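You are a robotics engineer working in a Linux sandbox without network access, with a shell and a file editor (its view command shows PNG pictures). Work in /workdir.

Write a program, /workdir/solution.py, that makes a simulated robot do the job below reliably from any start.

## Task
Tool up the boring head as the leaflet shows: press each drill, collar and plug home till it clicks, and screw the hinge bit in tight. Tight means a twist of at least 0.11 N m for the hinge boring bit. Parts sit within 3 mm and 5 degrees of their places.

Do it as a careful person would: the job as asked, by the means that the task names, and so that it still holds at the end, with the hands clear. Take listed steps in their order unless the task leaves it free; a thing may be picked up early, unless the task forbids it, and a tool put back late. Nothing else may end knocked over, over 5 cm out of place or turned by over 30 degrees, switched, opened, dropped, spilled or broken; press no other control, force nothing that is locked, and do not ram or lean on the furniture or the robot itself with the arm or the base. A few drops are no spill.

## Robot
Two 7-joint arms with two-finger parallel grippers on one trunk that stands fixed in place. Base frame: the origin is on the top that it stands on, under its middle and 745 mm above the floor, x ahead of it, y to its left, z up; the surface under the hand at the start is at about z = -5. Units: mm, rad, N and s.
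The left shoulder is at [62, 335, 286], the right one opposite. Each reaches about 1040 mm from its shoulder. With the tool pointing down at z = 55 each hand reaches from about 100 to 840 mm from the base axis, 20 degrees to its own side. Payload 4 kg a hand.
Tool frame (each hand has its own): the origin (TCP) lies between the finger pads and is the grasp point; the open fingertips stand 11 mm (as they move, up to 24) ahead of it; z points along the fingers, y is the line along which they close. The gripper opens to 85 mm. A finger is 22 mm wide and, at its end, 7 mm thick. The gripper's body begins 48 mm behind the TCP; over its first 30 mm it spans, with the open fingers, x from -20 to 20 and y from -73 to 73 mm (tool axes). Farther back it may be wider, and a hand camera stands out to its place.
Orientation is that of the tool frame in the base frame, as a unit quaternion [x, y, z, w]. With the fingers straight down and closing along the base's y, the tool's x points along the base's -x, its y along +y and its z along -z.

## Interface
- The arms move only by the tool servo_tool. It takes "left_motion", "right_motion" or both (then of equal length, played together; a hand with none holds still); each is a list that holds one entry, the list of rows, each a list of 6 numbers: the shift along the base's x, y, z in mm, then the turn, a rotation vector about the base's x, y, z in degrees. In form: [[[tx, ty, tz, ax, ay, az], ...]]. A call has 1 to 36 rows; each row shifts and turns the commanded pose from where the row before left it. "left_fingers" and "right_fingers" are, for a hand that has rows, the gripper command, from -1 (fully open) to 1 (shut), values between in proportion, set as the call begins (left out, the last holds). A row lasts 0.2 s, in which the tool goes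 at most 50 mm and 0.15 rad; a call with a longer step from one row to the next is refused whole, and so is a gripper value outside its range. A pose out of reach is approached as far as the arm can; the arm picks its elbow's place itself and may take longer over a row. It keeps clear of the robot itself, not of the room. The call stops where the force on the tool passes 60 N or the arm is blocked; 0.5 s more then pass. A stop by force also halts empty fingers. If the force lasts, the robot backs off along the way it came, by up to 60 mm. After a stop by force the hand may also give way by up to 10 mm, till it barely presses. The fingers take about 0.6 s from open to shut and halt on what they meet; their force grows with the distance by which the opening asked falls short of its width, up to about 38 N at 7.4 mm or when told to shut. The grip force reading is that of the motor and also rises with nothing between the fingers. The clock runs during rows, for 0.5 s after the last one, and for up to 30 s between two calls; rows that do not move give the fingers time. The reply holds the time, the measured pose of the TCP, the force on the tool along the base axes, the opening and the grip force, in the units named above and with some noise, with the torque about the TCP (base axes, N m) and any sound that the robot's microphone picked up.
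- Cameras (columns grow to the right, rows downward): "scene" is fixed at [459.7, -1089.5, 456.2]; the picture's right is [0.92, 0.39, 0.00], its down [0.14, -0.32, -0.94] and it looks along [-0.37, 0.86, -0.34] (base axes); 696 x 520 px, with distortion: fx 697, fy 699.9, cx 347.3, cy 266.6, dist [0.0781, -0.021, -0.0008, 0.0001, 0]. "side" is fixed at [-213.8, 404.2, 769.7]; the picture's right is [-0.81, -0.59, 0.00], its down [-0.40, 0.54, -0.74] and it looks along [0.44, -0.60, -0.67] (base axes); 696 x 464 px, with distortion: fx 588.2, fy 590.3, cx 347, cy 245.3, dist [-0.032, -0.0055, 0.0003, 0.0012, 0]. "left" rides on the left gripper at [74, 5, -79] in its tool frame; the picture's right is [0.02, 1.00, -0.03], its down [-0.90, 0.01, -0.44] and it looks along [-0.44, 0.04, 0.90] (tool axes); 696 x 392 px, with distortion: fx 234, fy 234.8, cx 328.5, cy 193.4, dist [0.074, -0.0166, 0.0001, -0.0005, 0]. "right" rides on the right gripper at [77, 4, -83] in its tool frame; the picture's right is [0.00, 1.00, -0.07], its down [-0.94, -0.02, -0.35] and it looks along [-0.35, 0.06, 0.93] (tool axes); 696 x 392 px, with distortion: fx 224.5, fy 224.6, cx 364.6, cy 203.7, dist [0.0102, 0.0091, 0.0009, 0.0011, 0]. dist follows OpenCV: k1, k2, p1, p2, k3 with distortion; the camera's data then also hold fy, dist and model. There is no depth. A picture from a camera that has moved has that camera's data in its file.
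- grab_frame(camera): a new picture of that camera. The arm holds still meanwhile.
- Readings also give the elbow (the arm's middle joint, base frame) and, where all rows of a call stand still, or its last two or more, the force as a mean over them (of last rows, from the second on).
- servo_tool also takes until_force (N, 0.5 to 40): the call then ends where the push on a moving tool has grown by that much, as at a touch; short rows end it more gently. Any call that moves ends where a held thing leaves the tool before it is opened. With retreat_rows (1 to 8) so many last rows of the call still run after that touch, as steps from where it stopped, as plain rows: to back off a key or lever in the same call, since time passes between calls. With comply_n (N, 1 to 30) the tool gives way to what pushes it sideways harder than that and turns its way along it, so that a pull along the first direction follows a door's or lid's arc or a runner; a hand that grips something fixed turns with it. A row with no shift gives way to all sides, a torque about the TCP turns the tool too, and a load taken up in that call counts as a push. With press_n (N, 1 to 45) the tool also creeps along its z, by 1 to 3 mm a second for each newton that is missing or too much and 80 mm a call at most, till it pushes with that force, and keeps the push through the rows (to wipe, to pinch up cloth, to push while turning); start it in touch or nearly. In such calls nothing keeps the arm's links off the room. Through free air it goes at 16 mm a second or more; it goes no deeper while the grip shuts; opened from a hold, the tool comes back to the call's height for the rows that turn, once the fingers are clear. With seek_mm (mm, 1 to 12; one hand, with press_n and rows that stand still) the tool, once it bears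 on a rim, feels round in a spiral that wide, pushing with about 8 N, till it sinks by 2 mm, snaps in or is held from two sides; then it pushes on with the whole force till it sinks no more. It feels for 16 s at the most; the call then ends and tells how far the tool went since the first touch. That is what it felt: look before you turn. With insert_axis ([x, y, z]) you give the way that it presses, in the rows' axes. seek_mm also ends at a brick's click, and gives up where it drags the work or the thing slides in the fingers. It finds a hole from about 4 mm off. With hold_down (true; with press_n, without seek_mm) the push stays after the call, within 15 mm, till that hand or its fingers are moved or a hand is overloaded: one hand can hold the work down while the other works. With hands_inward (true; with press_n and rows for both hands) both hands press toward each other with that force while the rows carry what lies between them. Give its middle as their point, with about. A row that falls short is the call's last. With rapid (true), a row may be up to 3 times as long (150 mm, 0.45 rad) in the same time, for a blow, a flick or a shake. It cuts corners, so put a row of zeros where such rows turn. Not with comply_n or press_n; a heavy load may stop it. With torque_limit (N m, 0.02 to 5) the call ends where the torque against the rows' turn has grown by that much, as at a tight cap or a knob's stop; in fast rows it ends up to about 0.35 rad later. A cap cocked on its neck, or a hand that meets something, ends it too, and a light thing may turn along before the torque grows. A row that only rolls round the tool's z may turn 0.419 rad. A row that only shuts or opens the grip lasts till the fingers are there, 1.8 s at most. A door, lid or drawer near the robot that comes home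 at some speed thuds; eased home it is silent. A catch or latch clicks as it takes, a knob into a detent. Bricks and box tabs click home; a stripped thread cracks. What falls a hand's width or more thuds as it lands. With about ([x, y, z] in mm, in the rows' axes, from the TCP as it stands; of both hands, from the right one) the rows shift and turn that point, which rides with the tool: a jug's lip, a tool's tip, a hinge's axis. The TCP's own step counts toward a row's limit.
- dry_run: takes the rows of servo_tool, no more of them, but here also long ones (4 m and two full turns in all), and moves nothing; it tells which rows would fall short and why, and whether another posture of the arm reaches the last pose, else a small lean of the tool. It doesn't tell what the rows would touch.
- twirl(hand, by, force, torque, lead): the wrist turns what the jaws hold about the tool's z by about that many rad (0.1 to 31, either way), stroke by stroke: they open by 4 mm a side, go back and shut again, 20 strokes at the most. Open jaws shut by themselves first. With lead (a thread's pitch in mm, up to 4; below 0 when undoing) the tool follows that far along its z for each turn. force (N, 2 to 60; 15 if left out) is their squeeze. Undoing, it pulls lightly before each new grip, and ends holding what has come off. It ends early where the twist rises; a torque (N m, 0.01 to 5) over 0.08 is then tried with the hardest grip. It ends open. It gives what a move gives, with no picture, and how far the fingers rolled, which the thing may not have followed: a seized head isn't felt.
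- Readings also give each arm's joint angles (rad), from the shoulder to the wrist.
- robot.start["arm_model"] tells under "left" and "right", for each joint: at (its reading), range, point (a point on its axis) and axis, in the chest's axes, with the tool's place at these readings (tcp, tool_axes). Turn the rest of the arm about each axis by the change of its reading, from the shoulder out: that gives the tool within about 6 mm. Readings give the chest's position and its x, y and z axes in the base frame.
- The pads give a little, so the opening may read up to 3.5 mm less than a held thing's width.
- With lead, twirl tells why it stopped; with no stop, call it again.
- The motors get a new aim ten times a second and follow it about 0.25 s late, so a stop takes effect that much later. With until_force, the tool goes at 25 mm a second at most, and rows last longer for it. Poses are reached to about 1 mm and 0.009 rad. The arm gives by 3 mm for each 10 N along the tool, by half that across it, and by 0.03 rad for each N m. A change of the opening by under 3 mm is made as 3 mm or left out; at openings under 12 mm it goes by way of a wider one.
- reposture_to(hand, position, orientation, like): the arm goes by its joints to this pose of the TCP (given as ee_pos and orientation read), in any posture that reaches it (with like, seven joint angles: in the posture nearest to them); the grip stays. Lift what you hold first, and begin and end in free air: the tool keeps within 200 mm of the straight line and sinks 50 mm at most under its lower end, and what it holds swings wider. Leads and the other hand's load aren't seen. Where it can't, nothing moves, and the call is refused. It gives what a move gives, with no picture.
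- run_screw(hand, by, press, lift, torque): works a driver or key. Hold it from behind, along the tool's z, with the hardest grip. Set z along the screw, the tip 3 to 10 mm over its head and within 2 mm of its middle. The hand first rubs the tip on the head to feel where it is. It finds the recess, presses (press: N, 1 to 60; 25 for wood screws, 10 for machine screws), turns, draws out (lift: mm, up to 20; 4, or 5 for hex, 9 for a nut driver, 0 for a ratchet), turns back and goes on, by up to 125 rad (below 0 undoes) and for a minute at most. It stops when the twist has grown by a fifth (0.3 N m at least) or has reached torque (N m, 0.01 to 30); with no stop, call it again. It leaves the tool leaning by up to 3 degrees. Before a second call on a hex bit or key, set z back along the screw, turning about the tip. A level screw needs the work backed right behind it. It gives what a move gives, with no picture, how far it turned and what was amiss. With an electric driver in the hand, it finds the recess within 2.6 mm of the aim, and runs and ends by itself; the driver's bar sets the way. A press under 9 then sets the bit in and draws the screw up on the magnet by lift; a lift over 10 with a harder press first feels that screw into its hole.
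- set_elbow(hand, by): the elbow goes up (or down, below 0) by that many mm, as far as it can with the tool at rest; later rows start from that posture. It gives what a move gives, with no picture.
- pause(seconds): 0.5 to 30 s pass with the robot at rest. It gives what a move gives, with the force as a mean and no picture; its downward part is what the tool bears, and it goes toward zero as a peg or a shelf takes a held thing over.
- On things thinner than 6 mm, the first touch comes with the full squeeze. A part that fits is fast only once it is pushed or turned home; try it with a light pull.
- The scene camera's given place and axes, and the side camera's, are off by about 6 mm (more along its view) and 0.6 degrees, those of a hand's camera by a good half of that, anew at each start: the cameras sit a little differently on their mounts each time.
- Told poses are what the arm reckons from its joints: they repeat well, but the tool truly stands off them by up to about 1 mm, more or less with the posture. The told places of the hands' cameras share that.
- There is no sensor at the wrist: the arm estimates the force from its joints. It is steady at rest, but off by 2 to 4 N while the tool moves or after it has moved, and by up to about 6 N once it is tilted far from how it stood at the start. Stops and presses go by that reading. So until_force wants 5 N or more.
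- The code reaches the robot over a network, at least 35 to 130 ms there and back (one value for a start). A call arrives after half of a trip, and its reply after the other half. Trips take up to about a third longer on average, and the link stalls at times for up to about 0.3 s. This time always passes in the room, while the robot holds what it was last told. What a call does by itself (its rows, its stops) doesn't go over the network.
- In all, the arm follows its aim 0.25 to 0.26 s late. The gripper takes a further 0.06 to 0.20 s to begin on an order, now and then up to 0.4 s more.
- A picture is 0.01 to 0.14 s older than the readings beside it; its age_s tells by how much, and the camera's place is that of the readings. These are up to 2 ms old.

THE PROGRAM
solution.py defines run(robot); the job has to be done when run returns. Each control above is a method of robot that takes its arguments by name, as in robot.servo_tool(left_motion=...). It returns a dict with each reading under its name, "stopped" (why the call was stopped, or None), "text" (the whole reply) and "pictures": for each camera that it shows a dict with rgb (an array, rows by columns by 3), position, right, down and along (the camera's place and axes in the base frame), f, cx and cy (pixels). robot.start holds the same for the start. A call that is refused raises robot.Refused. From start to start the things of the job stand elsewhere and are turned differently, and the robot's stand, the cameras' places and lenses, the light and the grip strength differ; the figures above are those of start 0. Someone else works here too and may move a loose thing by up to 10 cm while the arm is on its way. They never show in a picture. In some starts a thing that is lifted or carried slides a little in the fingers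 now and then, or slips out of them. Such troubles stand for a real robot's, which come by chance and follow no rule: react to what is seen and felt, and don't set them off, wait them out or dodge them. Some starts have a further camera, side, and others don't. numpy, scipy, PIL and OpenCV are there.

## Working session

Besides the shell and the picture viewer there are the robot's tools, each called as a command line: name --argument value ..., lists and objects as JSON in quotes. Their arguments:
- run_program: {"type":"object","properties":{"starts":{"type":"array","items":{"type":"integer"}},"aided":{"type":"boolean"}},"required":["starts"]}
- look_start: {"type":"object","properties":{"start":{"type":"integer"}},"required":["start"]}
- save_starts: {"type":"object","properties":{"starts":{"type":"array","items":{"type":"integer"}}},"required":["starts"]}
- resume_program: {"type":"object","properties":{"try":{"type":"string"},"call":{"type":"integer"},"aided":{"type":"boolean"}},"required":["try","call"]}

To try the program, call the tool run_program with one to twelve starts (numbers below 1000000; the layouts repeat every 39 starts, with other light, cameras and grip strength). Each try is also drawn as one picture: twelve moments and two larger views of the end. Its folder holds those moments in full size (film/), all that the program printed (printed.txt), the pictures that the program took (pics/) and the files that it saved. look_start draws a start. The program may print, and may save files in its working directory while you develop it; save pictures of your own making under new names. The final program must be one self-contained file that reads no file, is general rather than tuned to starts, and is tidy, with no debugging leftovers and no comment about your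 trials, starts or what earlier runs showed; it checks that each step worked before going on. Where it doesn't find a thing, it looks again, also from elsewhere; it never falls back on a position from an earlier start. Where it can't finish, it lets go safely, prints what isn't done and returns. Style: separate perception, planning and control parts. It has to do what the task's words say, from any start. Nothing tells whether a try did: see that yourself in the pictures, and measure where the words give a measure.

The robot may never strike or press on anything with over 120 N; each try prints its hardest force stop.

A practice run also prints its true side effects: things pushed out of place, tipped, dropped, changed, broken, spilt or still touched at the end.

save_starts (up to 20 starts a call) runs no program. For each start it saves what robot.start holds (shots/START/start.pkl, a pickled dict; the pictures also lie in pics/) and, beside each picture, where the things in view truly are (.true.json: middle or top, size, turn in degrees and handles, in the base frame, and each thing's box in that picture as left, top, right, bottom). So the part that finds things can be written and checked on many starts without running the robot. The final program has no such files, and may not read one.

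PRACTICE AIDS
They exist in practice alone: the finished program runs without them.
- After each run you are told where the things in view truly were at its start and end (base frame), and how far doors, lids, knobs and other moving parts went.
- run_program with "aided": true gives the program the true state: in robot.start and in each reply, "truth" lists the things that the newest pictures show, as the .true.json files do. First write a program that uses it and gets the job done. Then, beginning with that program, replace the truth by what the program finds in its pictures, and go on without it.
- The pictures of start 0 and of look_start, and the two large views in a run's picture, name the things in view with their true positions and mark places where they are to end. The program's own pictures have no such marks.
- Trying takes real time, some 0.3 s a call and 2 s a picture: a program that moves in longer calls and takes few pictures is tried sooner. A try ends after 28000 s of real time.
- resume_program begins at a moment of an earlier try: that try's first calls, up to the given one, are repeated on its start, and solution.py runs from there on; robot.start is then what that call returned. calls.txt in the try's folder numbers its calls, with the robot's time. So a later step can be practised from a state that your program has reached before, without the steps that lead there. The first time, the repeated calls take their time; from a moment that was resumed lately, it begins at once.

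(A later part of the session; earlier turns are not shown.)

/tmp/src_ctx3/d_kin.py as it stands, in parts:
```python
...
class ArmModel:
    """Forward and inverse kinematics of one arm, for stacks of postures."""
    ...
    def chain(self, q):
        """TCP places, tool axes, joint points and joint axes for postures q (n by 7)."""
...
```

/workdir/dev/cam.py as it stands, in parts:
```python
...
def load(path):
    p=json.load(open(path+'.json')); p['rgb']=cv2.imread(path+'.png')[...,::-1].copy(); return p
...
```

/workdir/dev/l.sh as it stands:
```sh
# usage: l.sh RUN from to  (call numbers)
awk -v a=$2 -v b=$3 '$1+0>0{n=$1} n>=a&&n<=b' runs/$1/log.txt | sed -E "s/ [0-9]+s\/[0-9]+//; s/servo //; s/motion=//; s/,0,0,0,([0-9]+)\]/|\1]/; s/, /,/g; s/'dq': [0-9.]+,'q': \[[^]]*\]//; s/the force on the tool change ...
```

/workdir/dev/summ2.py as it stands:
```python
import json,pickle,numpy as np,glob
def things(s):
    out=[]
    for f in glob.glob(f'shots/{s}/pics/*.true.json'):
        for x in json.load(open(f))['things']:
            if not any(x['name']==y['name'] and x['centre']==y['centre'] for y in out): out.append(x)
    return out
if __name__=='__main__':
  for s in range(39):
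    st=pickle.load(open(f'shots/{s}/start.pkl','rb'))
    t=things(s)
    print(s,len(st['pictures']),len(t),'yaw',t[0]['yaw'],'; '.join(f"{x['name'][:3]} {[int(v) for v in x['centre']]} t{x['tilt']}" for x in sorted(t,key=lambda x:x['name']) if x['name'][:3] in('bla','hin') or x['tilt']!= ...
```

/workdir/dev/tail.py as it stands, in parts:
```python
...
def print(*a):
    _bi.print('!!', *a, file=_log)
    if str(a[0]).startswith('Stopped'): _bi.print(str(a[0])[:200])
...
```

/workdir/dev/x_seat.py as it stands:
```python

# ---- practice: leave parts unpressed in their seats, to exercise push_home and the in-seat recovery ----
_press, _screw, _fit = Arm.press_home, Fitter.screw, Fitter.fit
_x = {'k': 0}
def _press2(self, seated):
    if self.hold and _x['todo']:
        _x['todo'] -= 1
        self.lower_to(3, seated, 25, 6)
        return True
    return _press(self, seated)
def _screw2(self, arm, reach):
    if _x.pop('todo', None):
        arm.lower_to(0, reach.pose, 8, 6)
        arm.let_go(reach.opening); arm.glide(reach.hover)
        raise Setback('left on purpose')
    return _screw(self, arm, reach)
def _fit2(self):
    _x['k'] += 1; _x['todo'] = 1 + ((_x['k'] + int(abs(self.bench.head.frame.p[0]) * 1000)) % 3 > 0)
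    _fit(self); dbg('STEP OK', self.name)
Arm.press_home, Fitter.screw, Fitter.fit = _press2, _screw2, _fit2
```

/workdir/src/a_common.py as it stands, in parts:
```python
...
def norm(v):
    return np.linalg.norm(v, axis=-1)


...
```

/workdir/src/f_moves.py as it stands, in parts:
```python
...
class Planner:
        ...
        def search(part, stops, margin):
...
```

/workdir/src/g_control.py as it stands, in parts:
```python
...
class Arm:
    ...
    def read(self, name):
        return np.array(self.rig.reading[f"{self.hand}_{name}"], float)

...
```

```bash
cd /workdir && sh dev/l.sh 032_start3 676 686 200 | sed 's/hardest.*far: 1//'; python3 - <<'E'
import glob,re,numpy as np
for run in ('026','027','031','032'):
    n=0;big=[];high=[]
    for f in sorted(glob.glob(f'runs/{run}_*/log.txt')):
        for l in open(f):
            m=re.search(r"'dq': ([0-9.]+)",l)
            if m:
                n+=1
                p=eval(re.search(r"-> (\[.*?\])",l).group(1))
                if float(m.group(1))>0.45 and 'left the tool' not in l: big.append((f.split('start')[1][:-8],l.split()[0],m.group(1)))
                if p[2]>520 or p[0]<-120: high.append((f.split('start')[1][:-8],l.split()[0],[round(x) for x in p]))
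    print(run,n,big,'HIGH',len(high),high[:12])
E
```

```text
676 repos l  -> [150.5,-72.7,200.4] F [-0.5,-1.3,-1.8] o 9.6 {,slid: ([-1,1,0],-4),}
677 repos l  -> [119.2,-63.0,206.1] F [0.1,-0.8,-0.9] o 9.6 {,slid: ([-1,0,0],-3),}
678 repos l  -> [136.6,-53.9,200.0] F [-1.6,-0.4,-0.7] o 9.6 {,slid: ([-1,1,0],-3),}
679 repos l  -> [136.2,-53.7,82.5] F [-0.4,-0.4,-0.1] o 9.6 {,slid: ([-1,1,0],-3),}
680 l [0,0,-55.4|13] until_f=8 -> [136.2,-53.5,27.2] F [-1.2,-0.3,-0.6] o 9.6 {,slid: ([-1,0,0],-3)}
681 l [0,0,-11.9|11] until_f=5 -> [136.3,-53.4,22.6] F [-0.5,0.4,1.6] o 9.6 {stopped: touch,,slid: ([-1,0,1],-3)}
# PUT False [51.36 30.2  -0.88]
682 l [0,0,0|1] fingers=0.66 -> [136.3,-53.4,22.6] F [-0.6,-1.0,1.0] o 14.0 {,slid: ([-2,-2,2],0)}
683 l [0,0,0|1] fingers=0.4 -> [136.3,-53.3,22.5] F [-0.1,0.0,0.4] o 26.0 {,slid: ([-2,-2,2],0)}
684 l [51.2,30.1,59.4|5] -> [166.2,-27.8,77.6] F [-28.1,-23.2,-14.5] o 24.7 {heard: pop,}
# MOVE thin black drill left hole square [ 0.8  0.  -0.6] 6.0
685 repos l  -> [100.8,-86.2,168.5] F [-0.6,-0.5,-1.1] o 26.0 {,}
686 repos l  -> [36.3,-53.1,192.8] F [-0.3,-1.1,-1.7] o 26.0 {,}
026 1571 [('121', '599', '1.07')] HIGH 70 [('118', '43', [534, -246, 779]), ('118', '371', [459, 74, 596]), ('118', '375', [-159, 205, 85]), ('118', '376', [-211, 77, 89]), ('118', '377', [-277, -117, 157]), ('118', '378', [-369, -241, 299]), ('118', '383', [-298, -33, 234]), ('118', '384', [-394, 212, 434]), ('118', '385', [-409, 344, 391]), ('118', '386', [-318, 418, 588]), ('118', '387', [-231, 195, 477]), ('118', '396', [-159, -83, 260])]
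027 2187 [('183', '453', '0.58'), ('183', '470', '1.22')] HIGH 60 [('159', '350', [-266, -197, 312]), ('159', '417', [-315, -38, 330]), ('159', '418', [-158, -96, 147]), ('166', '89', [-140, -257, 347]), ('176', '80', [-132, -465, 422]), ('176', '417', [200, -465, 538]), ('176', '430', [238, 4, 580]), ('177', '420', [438, -395, 603]), ('177', '421', [626, -80, 729]), ('177', '430', [292, 431, 522]), ('177', '431', [148, 492, 570]), ('177', '517', [-138, 186, 197])]
031 2164 [] HIGH 12 [('176', '80', [-132, -465, 422]), ('176', '417', [200, -465, 538]), ('177', '359', [376, 128, 565]), ('177', '360', [220, 194, 580]), ('177', '471', [-281, -210, 446]), ('177', '472', [-453, -478, 611]), ('177', '473', [-505, -319, 550]), ('177', '474', [-569, -289, 216]), ('177', '475', [-377, -38, 60]), ('177', '482', [-197, -118, 92]), ('177', '483', [-158, -354, 155]), ('206', '257', [720, -62, 597])]
032 2478 [('3', '420', '2.38'), ('4', '1878', '0.59')] HIGH 133 [('21', '793', [-131, 164, 148]), ('21', '982', [426, 17, 551]), ('21', '983', [221, -241, 643]), ('21', '1097', [394, -301, 567]), ('21', '1098', [517, -1, 550]), ('21', '1433', [-235, 196, 229]), ('21', '1437', [-151, 346, 421]), ('21', '1446', [-281, -226, 424]), ('21', '1447', [-214, -10, 270]), ('21', '1451', [-327, -19, 530]), ('21', '1452', [-130, -427, 826]), ('21', '1453', [-134, -214, 755])]
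```

```bash
cd /workdir && cat dev/lib.py | head -70; ls shots | head -50 | tr '\n' ' '; ls runs/032_start3 | head -20 | tr '\n' ' '; grep -n -E "^ *(419|420|421)[ .:]" runs/032_start3/calls.txt | cut -c1-600
```

```text
import pickle,re,time,sys,glob,json,os
sys.path.insert(0,'/workdir/dev')
from cam import load
exec(''.join(open(f).read() for f in sorted(glob.glob('/workdir/src/*.py'))))
np.set_printoptions(suppress=True,precision=2,linewidth=200)
def dbg(*a): pass
def load_views(d):
    M={'left':Camera(),'right':Camera()}
    fs=[f[:-4] for f in sorted(glob.glob(d+'/pics/*.png'),key=lambda f:int(os.path.basename(f).split('_')[0])) if not os.path.basename(f).startswith('000_')]
    vs=[]
    for f,l in zip(fs,open(d+'/views.jsonl')):
        m=json.loads(l);assert f.endswith(m['hand'])
        v=View(load(f),M[m['hand']],Pose(np.array(m['p']),Rotation.from_quat(m['q']).as_matrix()),m['open']);v.meta=m;v.hand=m['hand'];v.file=f;vs.append(v)
    return vs,M
def sheet(ims,cols,name='view/a.png',scale=1):
    ims=[cv2.resize(i,None,fx=scale,fy=scale,interpolation=cv2.INTER_AREA if scale<1 else cv2.INTER_CUBIC) for i in ims]
    ims+=[ims[0]*0]*(-len(ims)%cols)
    cv2.imwrite('/workdir/'+name,np.vstack([np.hstack(ims[i:i+cols]) for i in range(0,len(ims),cols)])[...,::-1])
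def truths(vs):
    seen={}
    for v in vs:
        for t in v.meta['truth'] or []:
            if not any(t['name']==u['name'] and norm(np.subtract(t['centre'],u['centre']))<8 for u in seen.values()): seen[len(seen)]=t
    return list(seen.values())
def session(d):
    """views, head (calibrated; cached)"""
    vs,M=load_views(d)
    f=d+'/cal.pkl'
    if not os.path.exists(f):
        H=next(h for h in (find_head(v,-5.) for v in vs) if h)
        H,e=calibrate(vs[:25],H); pickle.dump((H.vector(),{h:M[h].mount for h in M}),open(f,'wb'))
    x,m=pickle.load(open(f,'rb'))
    for h in M: M[h].mount=m[h]
    balance_colours(vs[:25],Head.from_vector(x))
    return vs,Head.from_vector(x)
def crop(v,p,half,n=160):
    """picture of a ball of radius half around p, resampled upright"""
    z=unit(p-v.pose.p);x=unit(np.cross(v.pose.R[:,1],z));y=np.cross(z,x)
    g=grid(np.linspace(-half,half,n),np.linspace(-half,half,n))
    return v.sample(p+g[...,:1]*x+g[...,1:2]*y).astype(np.uint8)
NAMES={'blanking plug':'plug','countersink collar':'collar','hinge boring bit':'hinge bit'}
def pshow(patch,part=None,n=130):
    inv=np.linalg.inv(np.float32([[1 / 3, 1.2, -0.9], [1 / 3, 0, 1.8], [1 / 3, -1.2, -0.9]]))
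    im=np.exp(patch.tones@inv)-10; im=np.clip(im*min(3,110/np.median(im)),0,255)*(0.6+0.4*patch.clear[...,None])
    k=n/len(im);im=cv2.resize(im.astype(np.uint8),(n,n))
    if part:
        o,ax,an=patch.frames(part.shape,part.vector()[None]);L=(o+part.shape.points@ax)[0];w=part.shape.weights[int(round(an[0]/part.shape.ANGLES[1]))]
        px=(L[:,:2]*patch.zoom/L[:,2:]+patch.n+0.5)*k-0.5
        for (x,y),ww in zip(px,w):
            if ww>0 and 0<=x<n-1 and 0<=y<n-1: im[int(round(y)),int(round(x))]=(255,255,0) if ww>1 else (255,0,255)
    return im
def wire(v,solids,im=None,col=(0,255,0),k=1):
    im=cv2.resize(np.clip(v.rgb*min(2.5,100/np.median(v.rgb)),0,255).astype(np.uint8),None,fx=k,fy=k) if im is None else im
    for s in solids:
        h=s.half;t=np.linspace(-1,1,40);L=[]
        if s.round:
            L=[np.stack([h[0]*np.cos(t*np.pi),h[0]*np.sin(t*np.pi),0*t+z*h[2]],1) for z in(-1,1)]
            d=unit(np.cross(s.pose.local(v.pose.p),UP));L+=[q*d*h[0]+t[:,None]*UP*h[2] for q in(-1,1)]
        else: L=[np.roll(np.stack([t,0*t+a,0*t+b],1),r,1)*h for r in range(3) for a in(-1,1) for b in(-1,1)]
        for l in L:
            w=s.pose.world(l);ok=v.sees(w,[s]) | v.sees(w+unit(v.pose.p-w),[s])
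            for x,y in (v.project(w)[ok]+0.5)*k-0.5: im[int(round(y)),int(round(x))]=col
    return im
def cut(v,im,p,n,k=1):
    x,y=(v.project(np.array(p,float))*k).astype(int);im=np.pad(im,((n,n),(n,n),(0,0)));return im[y+n//2:y+n//2+n,x+n//2:x+n//2+n]
def topview(solids,c,half=110,n=260,z0=-10):
    g=grid(np.linspace(-half,half,n),np.linspace(half,-half,n))+[c[0],c[1],0];o=np.array([c[0],c[1],20000.]);d=np.full((n,n),np.inf)
    for s in solids:
        if s.pose.p[2]<420: d=np.minimum(d,s.entry(o,g-o))
    z=np.nan_to_num(20000*(1-d),neginf=-20)
0 1 10 1005 11 12 13 14 15 16 17 18 19 2 20 20001 21 22 23 24 25 26 27 28 29 3 30 31 32 33 333333 34 35 36 37 38 39 4 40 41 43 44 5 6 7 777777 78 79 8 83 calls.txt drop_0111.pkl drop_0250.pkl drop_0314.pkl drop_0372.pkl drop_0516.pkl drop_0630.pkl drop_1500.pkl drop_1577.pkl drop_1678.pkl drop_1773.pkl drop_1852.pkl drop_1946.pkl fail_1481.pkl film film.png log.txt pics printed.txt solution.py 419:419 813.4 s reposture_to
420:420 825.8 s reposture_to
421:421 828.2 s reposture_to
```

```bash
cd /workdir && cat > /tmp/a.py <<'E'
exec(open('/workdir/dev/lib.py').read())
s=pickle.load(open('shots/3/start.pkl','rb'))
m=ArmModel(s,'left')
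for q in ([0.87, 0.72, -1.59, 2.25, -1.13, 1.8, 1.63],[1.74, -0.55, -0.5, 1.74, 1.09, 2.05, -0.68]):
    p,R,pts,_=m.chain(np.array([q]));print(p,pts[0,3],pts[0,5])
print({k:np.round(v['position']) for k,v in s['pictures'].items()})
P={}
for f in glob.glob('shots/*/start.pkl'):
    s=pickle.load(open(f,'rb'))
    for k,v in s['pictures'].items():
        if k in('scene','side'): P.setdefault(k,[]).append(np.round(v['position']))
for k in P: print(k,len(P[k]),np.percentile(P[k],[0,25,50,75,100],axis=0).T)
E
python3 /tmp/a.py; sed -n 1,30p runs/032_start3/printed.txt | cut -c1-300; ls runs/032_start3/film
```

```text
[[-78.32 351.64 601.41]] [245.03 129.36 606.33] [-31.29  77.67 465.34]
[[190.38 241.41 638.44]] [103.74 548.48 642.91] [-91.59 321.13 738.09]
{'scene': array([  267., -1418.,   493.]), 'right': array([ 328., -474.,  413.]), 'left': array([459., -37., 391.]), 'side': array([ 370., -166., 1129.])}
scene 51 [[-1936.   -458.5   174.    427.    696. ]
 [-1936.  -1090.  -1028.   -908.     76. ]
 [  326.    453.5   502.    579.   1426. ]]
side 51 [[ -426.   -131.5    23.    319.5   575. ]
 [-1078.   -354.5  -219.   -129.    404. ]
 [  770.   1052.5  1097.   1257.   1488. ]]
00_0s.png
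01_78s.png
02_143s.png
03_345s.png
04_689s.png
05_1062s.png
06_1313s.png
07_1794s.png
08_2444s.png
09_3176s.png
10_3523s.png
11_3970s.png
```

View /workdir/shots/3/pics/000_scene.png

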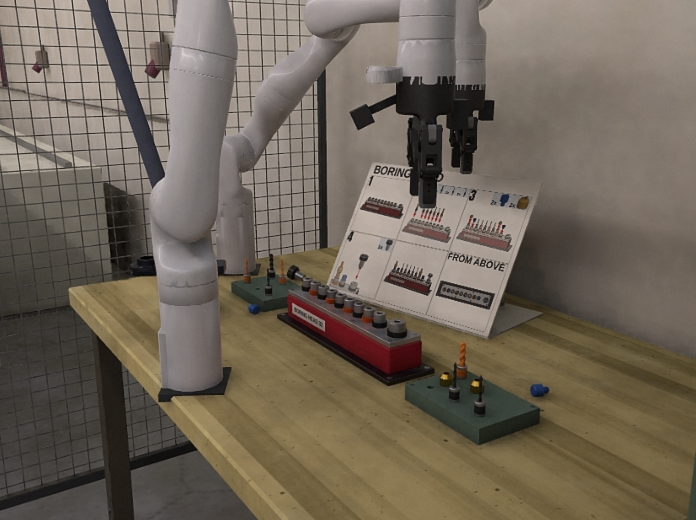

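```bash
cd /workdir && cat > /tmp/a.py <<'E'
exec(open('/workdir/dev/lib.py').read())
s=pickle.load(open('shots/3/start.pkl','rb'))
M={h[0]:ArmModel(s,h) for h in('left','right')}
print(M['l'].low,M['l'].high,M['l'].signs,M['r'].signs)
rows=[];ok=[]
for f in sorted(glob.glob('runs/02[0-9]_*/log.txt')+glob.glob('runs/03*/log.txt')):
    last={}
    for l in open(f):
        if l.startswith('REFUSED repos'):
            h=l.split()[2][0];q=eval(re.search(r"'like': (\[.*?\])",l).group(1))
            rows.append((f[5:-8],h,last.get(h),np.array(q),l.split('refused:')[1][:25],last.get('r' if h=='l' else 'l')))
        m=re.search(r"'dq': ([0-9.]+), 'q': (\[.*?\])",l)
        if m:
            h=l.split()[3];q=np.array(eval(m.group(2)))
            if float(m.group(1))>0.45 and 'left the tool' not in l: rows.append((f[5:-8],h,last.get(h),q,'DQ '+m.group(1),last.get('r' if h=='l' else 'l')))
            elif h in last: ok.append((h,last[h],q))
            last[h]=q
pickle.dump((rows,ok),open('/tmp/ref.pkl','wb'))
print(len(rows),len(ok))
seen=[]
for f,h,a,b,why,o in rows:
    if any(norm(b-x)<0.3 for x in seen): continue
    seen.append(b)
    p,R,pts,_=M[h].chain(np.linspace(a,b,20))
    print(f[1:3]+f[9:],h,np.round(b,1).tolist(),p[-1].round(),'wr',pts[-1,5].round(),'sink',int(min(p[0,2],p[-1,2])-p[:,2].min()),'z',R[[0,-1],2,2].round(1),why[:9].strip() if 'DQ' in why else why[10:19])
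E
python3 /tmp/a.py | sed 's/  */ /g; s/\. / /g; s/, /,/g'
```

```text
[-3.05 -2.2 -3.05 0.03 -3.05 -2.04 -3.05] [3.05 2.2 3.05 2.53 3.05 2.04 3.05] [-1 1 1 1 1 1 1.] [ 1 1 -1 1 -1 1 -1.]
117 19017
216 r [-1.5,0.9,-0.3,2.0,-1.0,0.9,-1.6] [ 403 -595 101.] wr [ 175 -718 272.] sink 0 z [-0.6 -0.6] no way th
216 r [-1.7,0.7,-0.7,2.2,-1.2,1.0,-1.9] [ 430 -461 269.] wr [ 184 -631 351.] sink 0 z [-0.6 -0.3] no way th
220 l [1.3,0.8,-0.4,1.6,0.4,0.8,-1.8] [ 91 -165 68.] wr [ 92 -165 378.] sink 0 z [-0.8 -1 ] no way th
2229 r [-2.0,0.7,0.0,2.2,-0.3,1.0,-0.1] [ 83 -504 71.] wr [ -73 -657 290.] sink 0 z [-0.7 -0.7] no way th
2229 r [-2.0,0.4,0.0,2.1,-0.3,1.4,-0.2] [ 82 -503 200.] wr [ -75 -657 418.] sink 3 z [-0.7 -0.7] no way th
2229 l [1.7,1.2,-0.9,1.4,1.3,1.8,0.4] [ 2 -171 72.] wr [-217 -166 290.] sink 0 z [-0.6 -0.7] no way th
2230 r [-1.2,0.9,-0.3,1.7,-0.3,1.3,2.6] [ 349 -480 120.] wr [ 336 -727 306.] sink 0 z [-0.8 -0.6] no way th
2230 r [-0.0,-1.0,-2.8,1.8,0.6,1.8,0.4] [-105 -138 243.] wr [-398 -233 213.] sink 0 z [-0.2 0.1] no way th
2230 r [0.1,0.2,-1.8,1.3,-1.4,1.8,2.6] [-205 -205 797.] wr [ 62 -49 797.] sink 0 z [-0.3 0 ] no way th
2230 r [1.3,-1.0,0.2,1.0,0.3,0.9,0.8] [ 201 -544 1007.] wr [ 17 -707 819.] sink 0 z [-0 0.6] no way th
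2230 r [0.7,-1.0,-0.3,0.8,-0.3,0.8,0.7] [-276 -360 1046.] wr [-289 -566 816.] sink 0 z [-0 0.7] no way th
224 r [1.8,0.6,-0.0,1.6,0.3,1.0,-2.0] [ 6 149 134.] wr [-73 148 433.] sink 0 z [-0.9 -1 ] no way th
224 r [-1.3,-0.8,-2.4,1.5,-0.4,0.8,-0.4] [179 238 136.] wr [114 188 434.] sink 0 z [-1 -1.] no way th
224 r [0.1,-0.7,1.4,1.1,-1.0,1.6,1.4] [ 86 -660 791.] wr [-220 -651 746.] sink 0 z [-0.6 0.1] DQ 0.54
224 r [0.3,-0.8,1.2,1.4,-1.9,1.7,1.5] [ -23 -485 954.] wr [ -91 -683 726.] sink 0 z [0.1 0.7] DQ 1.28
224 r [1.7,-1.6,-0.5,1.5,-0.8,0.2,1.2] [-217 -758 809.] wr [ -27 -774 566.] sink 0 z [0.7 0.8] no way th
231 l [1.4,0.8,0.1,1.2,-0.1,1.1,-0.0] [ 177 -273 158.] wr [ 193 -242 465.] sink 0 z [-1 -1.] DQ 0.58
231 r [0.7,-0.6,-0.4,1.6,0.8,1.2,0.4] [ 289 -191 706.] wr [ -7 -245 779.] sink 0 z [-0.8 -0.2] DQ 0.57
241 r [-2.6,0.7,0.4,2.4,0.3,0.7,-2.6] [ -46 -238 74.] wr [-205 -392 290.] sink 0 z [-0.7 -0.7] no way th
241 r [-2.5,0.3,0.5,2.4,0.3,1.2,-2.5] [ -45 -238 199.] wr [-205 -391 415.] sink 0 z [-0.7 -0.7] no way th
2435 r [-1.0,0.4,0.0,1.9,-0.6,1.3,-0.7] [ 357 -486 198.] wr [ 289 -664 441.] sink 0 z [-0.6 -0.8] no way th
2436 l [2.5,-0.5,1.5,0.8,-0.0,1.6,-0.8] [447 68 678.] wr [433 320 857.] sink 13 z [-0.8 -0.6] DQ 1.2
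250 r [-0.4,0.6,-0.8,2.2,0.8,1.6,-0.0] [ 242 -469 198.] wr [ 379 -263 385.] sink 0 z [-0.8 -0.6] no way th
250 l [1.1,0.0,-0.8,1.0,0.2,1.3,2.0] [ -32 -151 648.] wr [-20 73 861.] sink 0 z [-1 -0.7] no way th
2523 l [-0.2,0.8,-0.4,2.1,-0.5,1.0,-0.4] [239 133 97.] wr [432 289 282.] sink 0 z [-0.8 -0.6] no way th
2523 l [-0.2,0.6,-0.4,2.0,-0.5,1.2,-0.6] [242 131 200.] wr [434 287 386.] sink 0 z [-0.7 -0.6] no way th
2538 r [0.8,0.6,-0.4,1.8,0.9,0.3,-1.0] [391 171 156.] wr [291 40 418.] sink 0 z [-0.7 -0.8] no way th
2538 r [0.9,0.4,-0.2,1.8,1.4,0.1,-1.4] [380 247 298.] wr [266 29 486.] sink 0 z [-0.7 -0.6] no way th
2538 r [-1.1,0.6,0.0,2.1,-0.8,0.9,-0.5] [ 344 -494 100.] wr [ 231 -647 344.] sink 0 z [-0.6 -0.8] no way th
254 r [-1.0,-0.6,-2.2,1.7,-0.3,1.1,0.7] [ 81 88 167.] wr [ 31 116 471.] sink 0 z [-1 -1.] no way th
254 r [-0.2,0.7,-2.1,0.6,-0.7,0.7,1.0] [ 351 -87 1104.] wr [ 446 -259 865.] sink 0 z [0.4 0.8] no way th
254 r [-0.5,0.7,-2.5,0.2,-1.0,1.0,1.8] [ 331 -542 1157.] wr [ 455 -514 874.] sink 0 z [0.4 0.9] no way th
254 r [-1.0,-0.6,-2.2,1.6,-0.4,1.3,1.3] [ 47 75 198.] wr [ 35 132 502.] sink 0 z [-1 -1.] no way th
254 r [1.7,0.8,-0.4,1.5,0.7,0.9,-2.5] [-62 228 90.] wr [-124 160 386.] sink 2 z [-1 -1.] no way th
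254 r [-2.9,-1.0,0.4,1.1,1.0,1.9,0.5] [218 56 608.] wr [ 361 -135 806.] sink 0 z [-0.8 -0.6] no way th
254 r [-2.7,-0.7,0.7,1.0,-0.3,1.4,0.4] [ -98 -115 841.] wr [207 -69 867.] sink 0 z [-0.8 -0.1] DQ 0.86
254 r [-1.3,-0.7,-2.7,1.7,-0.5,1.0,-2.4] [ -4 112 79.] wr [ 34 149 384.] sink 0 z [-1 -1.] no way th
254 r [2.4,-0.5,-0.0,1.3,0.2,1.0,-0.7] [-112 -86 837.] wr [ 62 -338 881.] sink 0 z [-0.7 -0.1] no way th
254 r [1.8,-1.2,0.3,0.7,-0.5,1.5,-2.8] [ 82 -648 874.] wr [ 211 -864 693.] sink 0 z [-0.1 0.6] no way th
254 r [2.1,-0.4,0.3,1.0,-0.6,1.4,-2.6] [ -96 -107 840.] wr [ 134 -296 926.] sink 0 z [-0.1 -0.3] DQ 0.6
254 r [1.7,1.1,-0.6,1.4,1.1,1.7,-2.8] [ 52 148 99.] wr [-192 184 287.] sink 0 z [-0.8 -0.6] no way th
254 r [2.7,-0.4,-1.3,1.0,0.8,1.7,-0.0] [-172 -492 757.] wr [ 91 -621 858.] sink 0 z [-0.9 -0.3] DQ 0.97
26118 l [2.5,0.9,-0.4,1.7,-1.4,1.9,-1.6] [-392 408 445.] wr [-380 126 317.] sink 0 z [-0.2 0.4] no way th
26119 r [1.4,1.2,0.0,0.7,0.1,1.6,-2.4] [203 239 68.] wr [183 352 355.] sink 0 z [-1 -0.9] no way th
26121 r [-0.1,0.6,-2.3,0.8,-0.5,1.9,-1.7] [ -14 -181 785.] wr [ 269 -188 911.] sink 0 z [-0.7 -0.4] no way th
26121 r [-2.0,0.8,-2.5,2.1,-0.8,1.8,2.0] [ -41 -236 522.] wr [ 179 -431 621.] sink 29 z [-0.6 -0.3] DQ 1.07
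27162 r [-1.1,0.4,-0.0,2.2,-1.3,0.9,-1.3] [ 429 -548 216.] wr [ 192 -614 404.] sink 0 z [-0.6 -0.6] no way th
27162 r [-1.3,0.5,-0.5,2.0,-1.3,0.0,-2.8] [ 458 -725 202.] wr [ 282 -617 432.] sink 4 z [-0.6 -0.7] no way th
27162 r [-1.8,0.7,-0.4,2.1,-1.2,0.7,-2.3] [ 316 -720 150.] wr [ 73 -712 341.] sink 0 z [-0.6 -0.6] no way th
27162 r [-0.5,0.3,-1.2,2.0,-0.7,0.8,-1.3] [274 51 327.] wr [ 333 -176 529.] sink 0 z [-0.9 -0.7] no way th
27177 l [1.2,1.0,-0.3,1.0,0.1,1.1,-0.4] [ 189 -316 66.] wr [ 226 -293 372.] sink 0 z [-0.9 -1 ] no way th
27177 l [1.3,1.0,-0.3,0.1,0.1,2.0,-0.4] [ 184 -315 332.] wr [ 220 -293 639.] sink 0 z [-0.9 -1 ] no way th
27177 l [0.2,-0.5,-1.2,1.2,0.7,0.9,-0.4] [ 71 -116 812.] wr [-145 105 805.] sink 0 z [-0.6 0 ] no way th
27183 r [1.2,-0.5,0.4,1.3,0.2,0.9,1.4] [ 384 -157 821.] wr [ 162 -368 869.] sink 0 z [-0 -0.2] DQ 0.58
27183 r [1.9,-0.3,-0.4,1.2,0.8,1.4,0.8] [ -8 8 753.] wr [ -78 -270 870.] sink 0 z [-0.2 -0.4] no way th
27183 r [1.2,-1.2,0.2,1.6,0.5,1.0,1.8] [ 254 -389 780.] wr [ 23 -591 739.] sink 0 z [-0.2 0.1] no way th
27183 r [2.2,-0.7,-0.0,0.9,0.1,1.9,1.3] [ 41 -278 757.] wr [ 182 -508 910.] sink 0 z [-0.8 -0.5] no way th
27183 r [0.8,-0.7,0.3,1.8,-0.7,1.5,2.4] [ 98 -143 592.] wr [ 118 -409 748.] sink 6 z [-0.8 -0.5] DQ 1.22
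27184 r [2.9,-1.0,0.2,0.8,-0.2,1.9,-2.7] [ 185 -332 787.] wr [ 490 -379 810.] sink 0 z [-0.6 -0.1] no way th
27184 r [2.7,-0.6,-0.8,1.6,0.9,1.7,1.7] [ -95 -261 663.] wr [ 5 -540 753.] sink 0 z [-0.9 -0.3] no way th
29159 l [2.8,-1.0,0.4,1.6,-1.7,1.1,-0.4] [ 95 422 963.] wr [263 275 748.] sink 0 z [0.3 0.7] no way th
29159 l [1.4,-0.1,0.4,1.9,-2.4,1.4,-2.2] [141 -85 842.] wr [230 115 623.] sink 0 z [0.3 0.7] no way th
31210 l [1.5,0.7,0.4,0.8,-0.6,0.7,-2.7] [ 233 -513 469.] wr [ 201 -248 625.] sink 0 z [-1 -0.5] no way th
31218 l [0.2,0.6,-0.4,2.1,-0.2,1.0,-0.6] [205 115 110.] wr [392 146 355.] sink 0 z [-0.8 -0.8] no way th
320 r [0.8,0.6,0.9,2.2,0.4,1.1,-2.4] [ 241 -467 200.] wr [ 378 -261 386.] sink 0 z [-0.8 -0.6] no way th
320 r [-2.5,0.9,-0.7,2.2,-0.2,0.9,2.4] [ 150 -546 116.] wr [ -71 -654 303.] sink 0 z [-0.8 -0.6] no way th
320 r [-2.6,0.5,-0.9,2.1,-0.4,1.3,2.3] [ 151 -541 259.] wr [ -69 -653 446.] sink 0 z [-0.8 -0.6] no way th
3221 r [1.3,0.0,-0.6,1.2,0.6,1.9,-0.1] [109 -11 542.] wr [-50 -56 803.] sink 0 z [-0.6 -0.8] no way th
323 l [-0.3,0.6,-0.9,2.2,-1.6,1.8,1.7] [246 18 571.] wr [379 235 394.] sink 0 z [-0.5 0.6] no way th
323 l [1.7,-0.6,-0.5,1.7,1.1,2.0,-0.7] [190 241 638.] wr [-92 321 738.] sink 246 z [ 0.4 -0.3] DQ 2.38
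323 r [1.0,0.9,-0.7,2.2,0.8,1.2,-0.4] [ 189 -196 75.] wr [ 78 -5 292.] sink 0 z [-0.7 -0.7] no way th
323 r [0.9,0.5,-0.9,2.2,0.6,1.5,-0.1] [ 186 -193 200.] wr [ 75 -4 418.] sink 0 z [-0.7 -0.7] no way th
324 r [-0.9,-0.6,-2.2,1.8,-0.4,1.0,0.1] [ 50 91 167.] wr [ 9 89 474.] sink 2 z [-1 -1.] no way th
324 r [2.0,-0.7,-0.5,1.2,0.5,1.7,-2.7] [ -20 -238 728.] wr [ -6 -518 859.] sink 0 z [-1 -0.4] no way th
324 r [2.6,-1.3,1.1,1.5,-0.6,1.9,-1.3] [ 245 -273 590.] wr [ 550 -313 554.] sink 0 z [-0.4 0.1] no way th
324 r [2.6,-0.2,0.8,0.9,-0.5,1.5,-1.7] [-97 11 772.] wr [ 118 -153 923.] sink 0 z [-0.4 -0.5] no way th
324 l [-2.2,-0.7,0.3,1.9,-0.9,1.3,-1.7] [ 54 564 614.] wr [-15 277 706.] sink 0 z [-0.9 -0.3] DQ 0.59
324 r [0.0,-2.0,-0.1,0.8,-1.0,1.0,-2.9] [-721 -79 347.] wr [-612 -324 194.] sink 0 z [-0.3 0.5] no way th
```

```bash
cd /workdir && cat > /tmp/a.py <<'E'
exec(open('/workdir/dev/lib.py').read())
s=pickle.load(open('shots/3/start.pkl','rb'))
M={h[0]:ArmModel(s,h) for h in('left','right')}
Q={'left':[],'right':[]}
for f in glob.glob('shots/*/start.pkl'):
    s=pickle.load(open(f,'rb'))
    for h in Q: Q[h].append(list(s[h+'_joint angles'])+[s[h+'_ee_pos'][2]])
for h in Q: print(h,np.min(Q[h],0),np.max(Q[h],0))
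allq=[]
for f in sorted(glob.glob('runs/02[67]_*/log.txt')+glob.glob('runs/031*/log.txt')):
    last={};out=[]
    for l in open(f):
        m=re.search(r"'dq': ([0-9.]+), 'q': (\[.*?\])",l)
        if m:
            h=l.split()[3];q=np.array(eval(m.group(2)));p,R,_,_=M[h].chain(q[None]);allq.append([*q,p[0,2],R[0,2,2],p[0,0]])
            t=''.join(c for c,b in zip('3zu2x',(abs(q[2])>2,p[0,2]>520,R[0,2,2]>-0.1,q[1]<-0.5,p[0,0]<-250)) if b)
            if t: out.append(l.split()[0]+h+t)
    if out: print(f[5:-8],' '.join(out[:14]),len(out))
print(np.percentile(allq,[0,0.5,2,98,99.5,100],axis=0))
E
python3 /tmp/a.py
```

```text
left [ -0.6    0.14  -1.45   0.57  -0.14   1.29   2.16 269.6 ] [  0.81   0.87   0.2    1.57   0.65   1.79   2.67 384.1 ]
right [ -2.26  -0.82  -1.6    1.34  -0.78   1.27  -2.72 272.7 ] [  2.07   0.7    1.29   1.81   0.71   1.68   2.62 382.7 ]
026_start117 72r2 420r2 423r2 439r2 4
026_start118 17r2 43lz 75r2 371lz 377lx 378lx 383lx 384lx 385lx 386lzx 498r2 11
026_start121 78r2 81r2 82r2 83r2 84r2 87r2 90r2 91r2 94r2 95r2 98r2 102r32 103r32 104r32 112
026_start130 69r2 70r2 73r2 155r3 203r3 278lzu 279lu 7
026_start134 69r2 1
026_start142 464r2 477r2 491r2 3
026_start143 70r2 1
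026_start154 74r2 192r2 205r2 220r2 4
027_start159 71r2 350lx 417lx 3
027_start161 67r2 437r2 2
027_start162 68r2 379r2 416r32 417r32 4
027_start166 86r2 1
027_start172 89r2 92r2 93r2 94r2 97r2 100r2 101r2 104r2 108r2 118r2 119r2 120r32 130r32 140r3 38
027_start176 75r2 78r2 417lz 430lz 4
027_start177 67r2 420lz 421lz 430lz 431lz 481l2 555l2 557lz 8
027_start180 82r2 85r2 527lz 3
027_start183 68r2 452rzu 453rz2 454rz2 455rz 456rx 457rx 458rx 459rx 467rx 469rz 470rz2 471rz 472rz 14
027_start184 8l32 11l2 12l2 15l2 18l2 19l2 78r2 81r2 82r2 83r2 350l2 377l2 473rz 474rz 31
027_start188 72r2 75r2 76r2 77r2 78r2 5
031_start159 71r2 1
031_start176 75r2 78r2 417lz 3
031_start177 67r2 359lz 360lz2 471rx 472rzx 473rzx 474rx 475rx 8
031_start206 63r2 257lz 2
031_start207 63r2 66r2 67r2 3
031_start209 158r2 424r2 450r2 3
031_start213 1568r32 1579r32 1585r2 3
[[  -2.84   -1.41   -2.9     0.16   -1.87   -1.55   -3.02   40.2    -1.   -571.97]
 [  -2.06   -0.86   -2.49    0.5    -1.19    0.25   -2.81   62.1    -1.   -316.65]
 [  -1.66   -0.64   -1.81    0.69   -0.86    0.53   -2.72   68.1    -1.   -100.93]
 [   1.87    1.      0.92    2.34    0.98    1.72    2.7   407.46   -0.6   478.94]
 [   2.51    1.11    1.15    2.41    1.24    1.86    2.81  591.8    -0.38  528.71]
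 [   2.87    1.31    1.84    2.47    1.98    1.99    2.97  969.62    0.69  721.17]]
```

```bash
cd /workdir && grep -c "'pop'" runs/0*/log.txt | grep -v ":0"; grep -n "clicks\|clicked" src/*.py dev/x_seat.py | cut -c1-150; cat dev/world.py; cat dev/two.sh; cat dev/ed.py
```

```text
runs/023_start1/log.txt:1
runs/032_start3/log.txt:10
src/g_control.py:15:        self.clicks = 0
src/g_control.py:26:        self.clicks += heard.count("snap") + heard.count("click") - heard.count("pop")
src/g_control.py:30:    def clicked(self):
src/g_control.py:31:        """Whether more parts have clicked home than have popped out since the count was last cleared."""
src/g_control.py:32:        return self.clicks > 0
src/g_control.py:157:            return self.holding and (self.rig.clicked or self.height_over(seated) < max(depth - 5, 1.5))
src/g_control.py:168:        """Pushes straight down, harder and harder, until the part clicks. Tells whether it clicked
src/g_control.py:173:            if self.rig.clicked or norm(self.read("force")) > self.HARDEST_PRESS or self.height_over(seated) < -6:
src/g_control.py:177:        return self.rig.clicked or force > self.HARDEST_PRESS / 3
src/i_fit.py:18:        self.rig.clicks = 0
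src/i_fit.py:56:            height = 0.0 if self.rig.clicked else 2.0
src/i_fit.py:104:        if station.kind == "seat" and self.rig.clicked and self.bench.confirm(station.part, [arm.look()]):
src/i_fit.py:120:        return self.rig.clicked or self.push_home()
src/i_fit.py:195:        dbg('PUT', self.rig.clicked, arm.pose.p - seated.p)
src/i_fit.py:236:        """Presses on the part in the seat with the fingertips. Tells whether it clicked."""
src/i_fit.py:249:            dbg('PUSH', part.name, True, self.rig.clicked, arm.height_over(reach.pose))
src/i_fit.py:253:        return self.rig.clicked
exec(open('/workdir/dev/lib.py').read())
from summ2 import things
class R0:
    def __init__(s,n): s.start=pickle.load(open(f'shots/{n}/start.pkl','rb'))
def world(n):
    t=things(n)
    if n==10: t.append(dict(name='hinge boring bit',centre=[136,-234,9],yaw=-69,tilt=72))
    D=np.array([x['centre'] for x in t if 'drill' in x['name']]);d0=[x for x in t if 'drill' in x['name']][0];an=np.radians(d0['yaw']);B=turn(UP*an);L=D@B;o=B@((L.max(0)+L.min(0))/2+[2,-5,0]);sc=d0['size'][2]/81
    H=Head.from_vector([o[0],o[1],d0['foot_top_z'][0]+84*sc,an,sc])
    b=Bench(Rig(R0(n)));b.head=H
    for lf in [x for x in t if 'leaf' in x['name']]:
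        a=np.radians(lf['yaw']);c=np.array(lf['centre'])-heading(a+np.pi/2)*lf['size'][1]/2
        b.leaflet=Leaflet.at([c[0],c[1],a,lf['size'][0]/400],H.bench_z)
    if not b.leaflet: b.leaflet=Leaflet.at([*H.frame.world([0,190,0])[:2],H.yaw,1.05],H.bench_z)
    b.shapes={k:Shape(x,sc) for k,x in SECTIONS.items()}
    b.trays=[Tray(Pose(H.frame.world([u,5,-66*sc]),H.frame.R),sc) for u in(-327,323)]
    b.holes=list(b.trays[0].places)+list(b.trays[1].places[:4])
    for x in t:
        if 'leaf' in x['name']: continue
        nm=NAMES.get(x['name'],x['name']);sh=b.shapes[nm];c=np.array(x['centre'],float);tl=np.radians(x['tilt'])
        hd=x['yaw']+180
        if nm=='hinge bit': hd={4:97,28:-118,24:10,21:120}.get(n,hd)
        ax=heading(np.radians(hd))*np.sin(tl)+UP*np.cos(tl)
        if 'drill' in nm: p=min(b.holes,key=lambda h:norm((h-c)[:2]))
        else:
            if x['tilt'] in(0,90,72): c[2]=surface_below(c[None],H.solids()[:1]+room_solids(H)[:1]+[k.solid for k in b.trays])[0][0,2]+(sh.height(sh.lying_slope,sh.middle) if x['tilt'] else sh.middle)
            p=c-sh.middle*ax
        b.loose.append(Part(nm,sh,p,ax))
    for h,a in b.rig.arms.items(): b.rig.reading[h+'_joint angles']=b.parked(a)
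    return b
def show(b,ms): return '>'.join(f"{m.hand[0]}{'S'*(m.hold.kind=='spare')}{'E%.1f'%m.hold.cost if m.hold.kind=='skew' else round(np.degrees(np.arctan2(m.hold.part.axis[0],-m.hold.part.axis[2]))) or ''}"+(f'({m.cost:.0f})' if m.cost>15 else '')+(f'~{np.degrees(m.put.sweep):.0f}' if m.put.sweep else '') for m in ms)
def upto(b,k):
    for name,socket in STEPS[:k+1]:
        seat=seat_for(name,b.shapes[name],b.head,socket);part=min((p for p in b.loose if p.name==name),key=lambda p:norm(p.p-seat.part.p))
        if (name,socket)==STEPS[k]: return part,seat
        b.loose.remove(part);b.fitted.append(seat.part)
def why(b,part,at,holds,hands=('left','right')):
    for hand in hands:
        arm=b.rig.arms[hand];sp=b.space(arm,without=part,ahead=True);out=[]
        for h in holds:
            ps=tool_poses(h,at,b.head.frame.R[:,0])
            if not ps: continue
            nm='E' if abs(h.part.axis[1])>.5 else round(np.degrees(np.arctan2(h.part.axis[0],-h.part.axis[2])))
            ps=[p for p in ps if sp.model.in_range(p)]
            if not ps: out.append(f'{nm}:range');continue
            P=np.array([p.p for p in ps]);R=np.array([p.R for p in ps]);G=hand_spheres(h.width+9)
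            r=np.array([sp.obstacles.clearance(P+3.5*UP,R,[g]) for g in G]);r0=sp.obstacles.clearance(P,R,hand_spheres(h.width));i=r.min(0).argmax();g=r[:,i].argmin()
            so=(sp.obstacles.distances(ps[i].world(G[g][:,:3])+3.5*UP)-G[g][:,3]).min(1).argmin()
            qs=[sp.model.postures(p) for p,x in zip(ps,r.min(0)) if x>1];qs=[q for q in qs if len(q)]
            out.append(f"{nm}:r{r0.max():.0f}/{r[g,i]:.0f}"+(f"(g{g}@{sp.obstacles.p[so].astype(int)})" if r[g,i]<3.5 else '')+(f"arm{max(sp.arm_room(q).max() for q in qs):.0f}" if qs else ''))
        print(hand,' '.join(out))
if __name__=='__main__':
  for n in map(int,sys.argv[1:]):
    b=world(n);out=[];t0=time.time()
    for name,socket in STEPS:
        seat=seat_for(name,b.shapes[name],b.head,socket);part=min((p for p in b.loose if p.name==name),key=lambda p:norm(p.p-seat.part.p));t1=time.time()
        import signal
        def hh(*a): raise Setback('t')
        signal.signal(signal.SIGALRM,hh);signal.alarm(40)
        try:
            if 'drill' in name and os.environ.get('LATE'): raise KeyError
            ms=b.route(part,seat);out.append(show(b,ms))
            for h,a in b.rig.arms.items(): b.rig.reading[h+'_joint angles']=ms[-1].put.posture if h==ms[-1].hand else b.parked(a)
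        except Setback: out.append('FAIL')
        except KeyError: out.append('')
        signal.alarm(0)
        if time.time()-t1>8: out[-1]+=f'[{time.time()-t1:.0f}s]'
        b.loose.remove(part);b.fitted.append(seat.part)
    print(n,f'{time.time()-t0:.0f}s',' '.join(out[:7]),'|',' '.join(out[7:9]),'|',' '.join(out[9:11]),'|',out[11],flush=True)
# usage: two.sh script arg  -> runs halves in parallel
export OMP_NUM_THREADS=1 OPENBLAS_NUM_THREADS=1
python3 $1 $2 0 2 > /tmp/a.txt 2>&1 & python3 $1 $2 1 2 > /tmp/b.txt 2>&1; wait; cat /tmp/a.txt /tmp/b.txt | sed 's/np.float64//g; s/, /,/g' | cut -c1-220
def sub(f,a,b,n=1):
    f='/workdir/src/'+{'a':'a_common','b':'b_percept','c':'c_parts','d':'d_kin','e':'e_plan','f':'f_moves','g':'g_control','h':'h_job','i':'i_fit'}[f]+'.py'
    s=open(f).read()
    if isinstance(a,tuple):
        i=s.index(a[0]);j=s.index(a[1],i+1) if a[1] else len(s);s=s[:i]+b+s[j:]
    else:
        assert a in s,(f,a);s=s.replace(a,b,n)
    open(f,'w').write(s)
```

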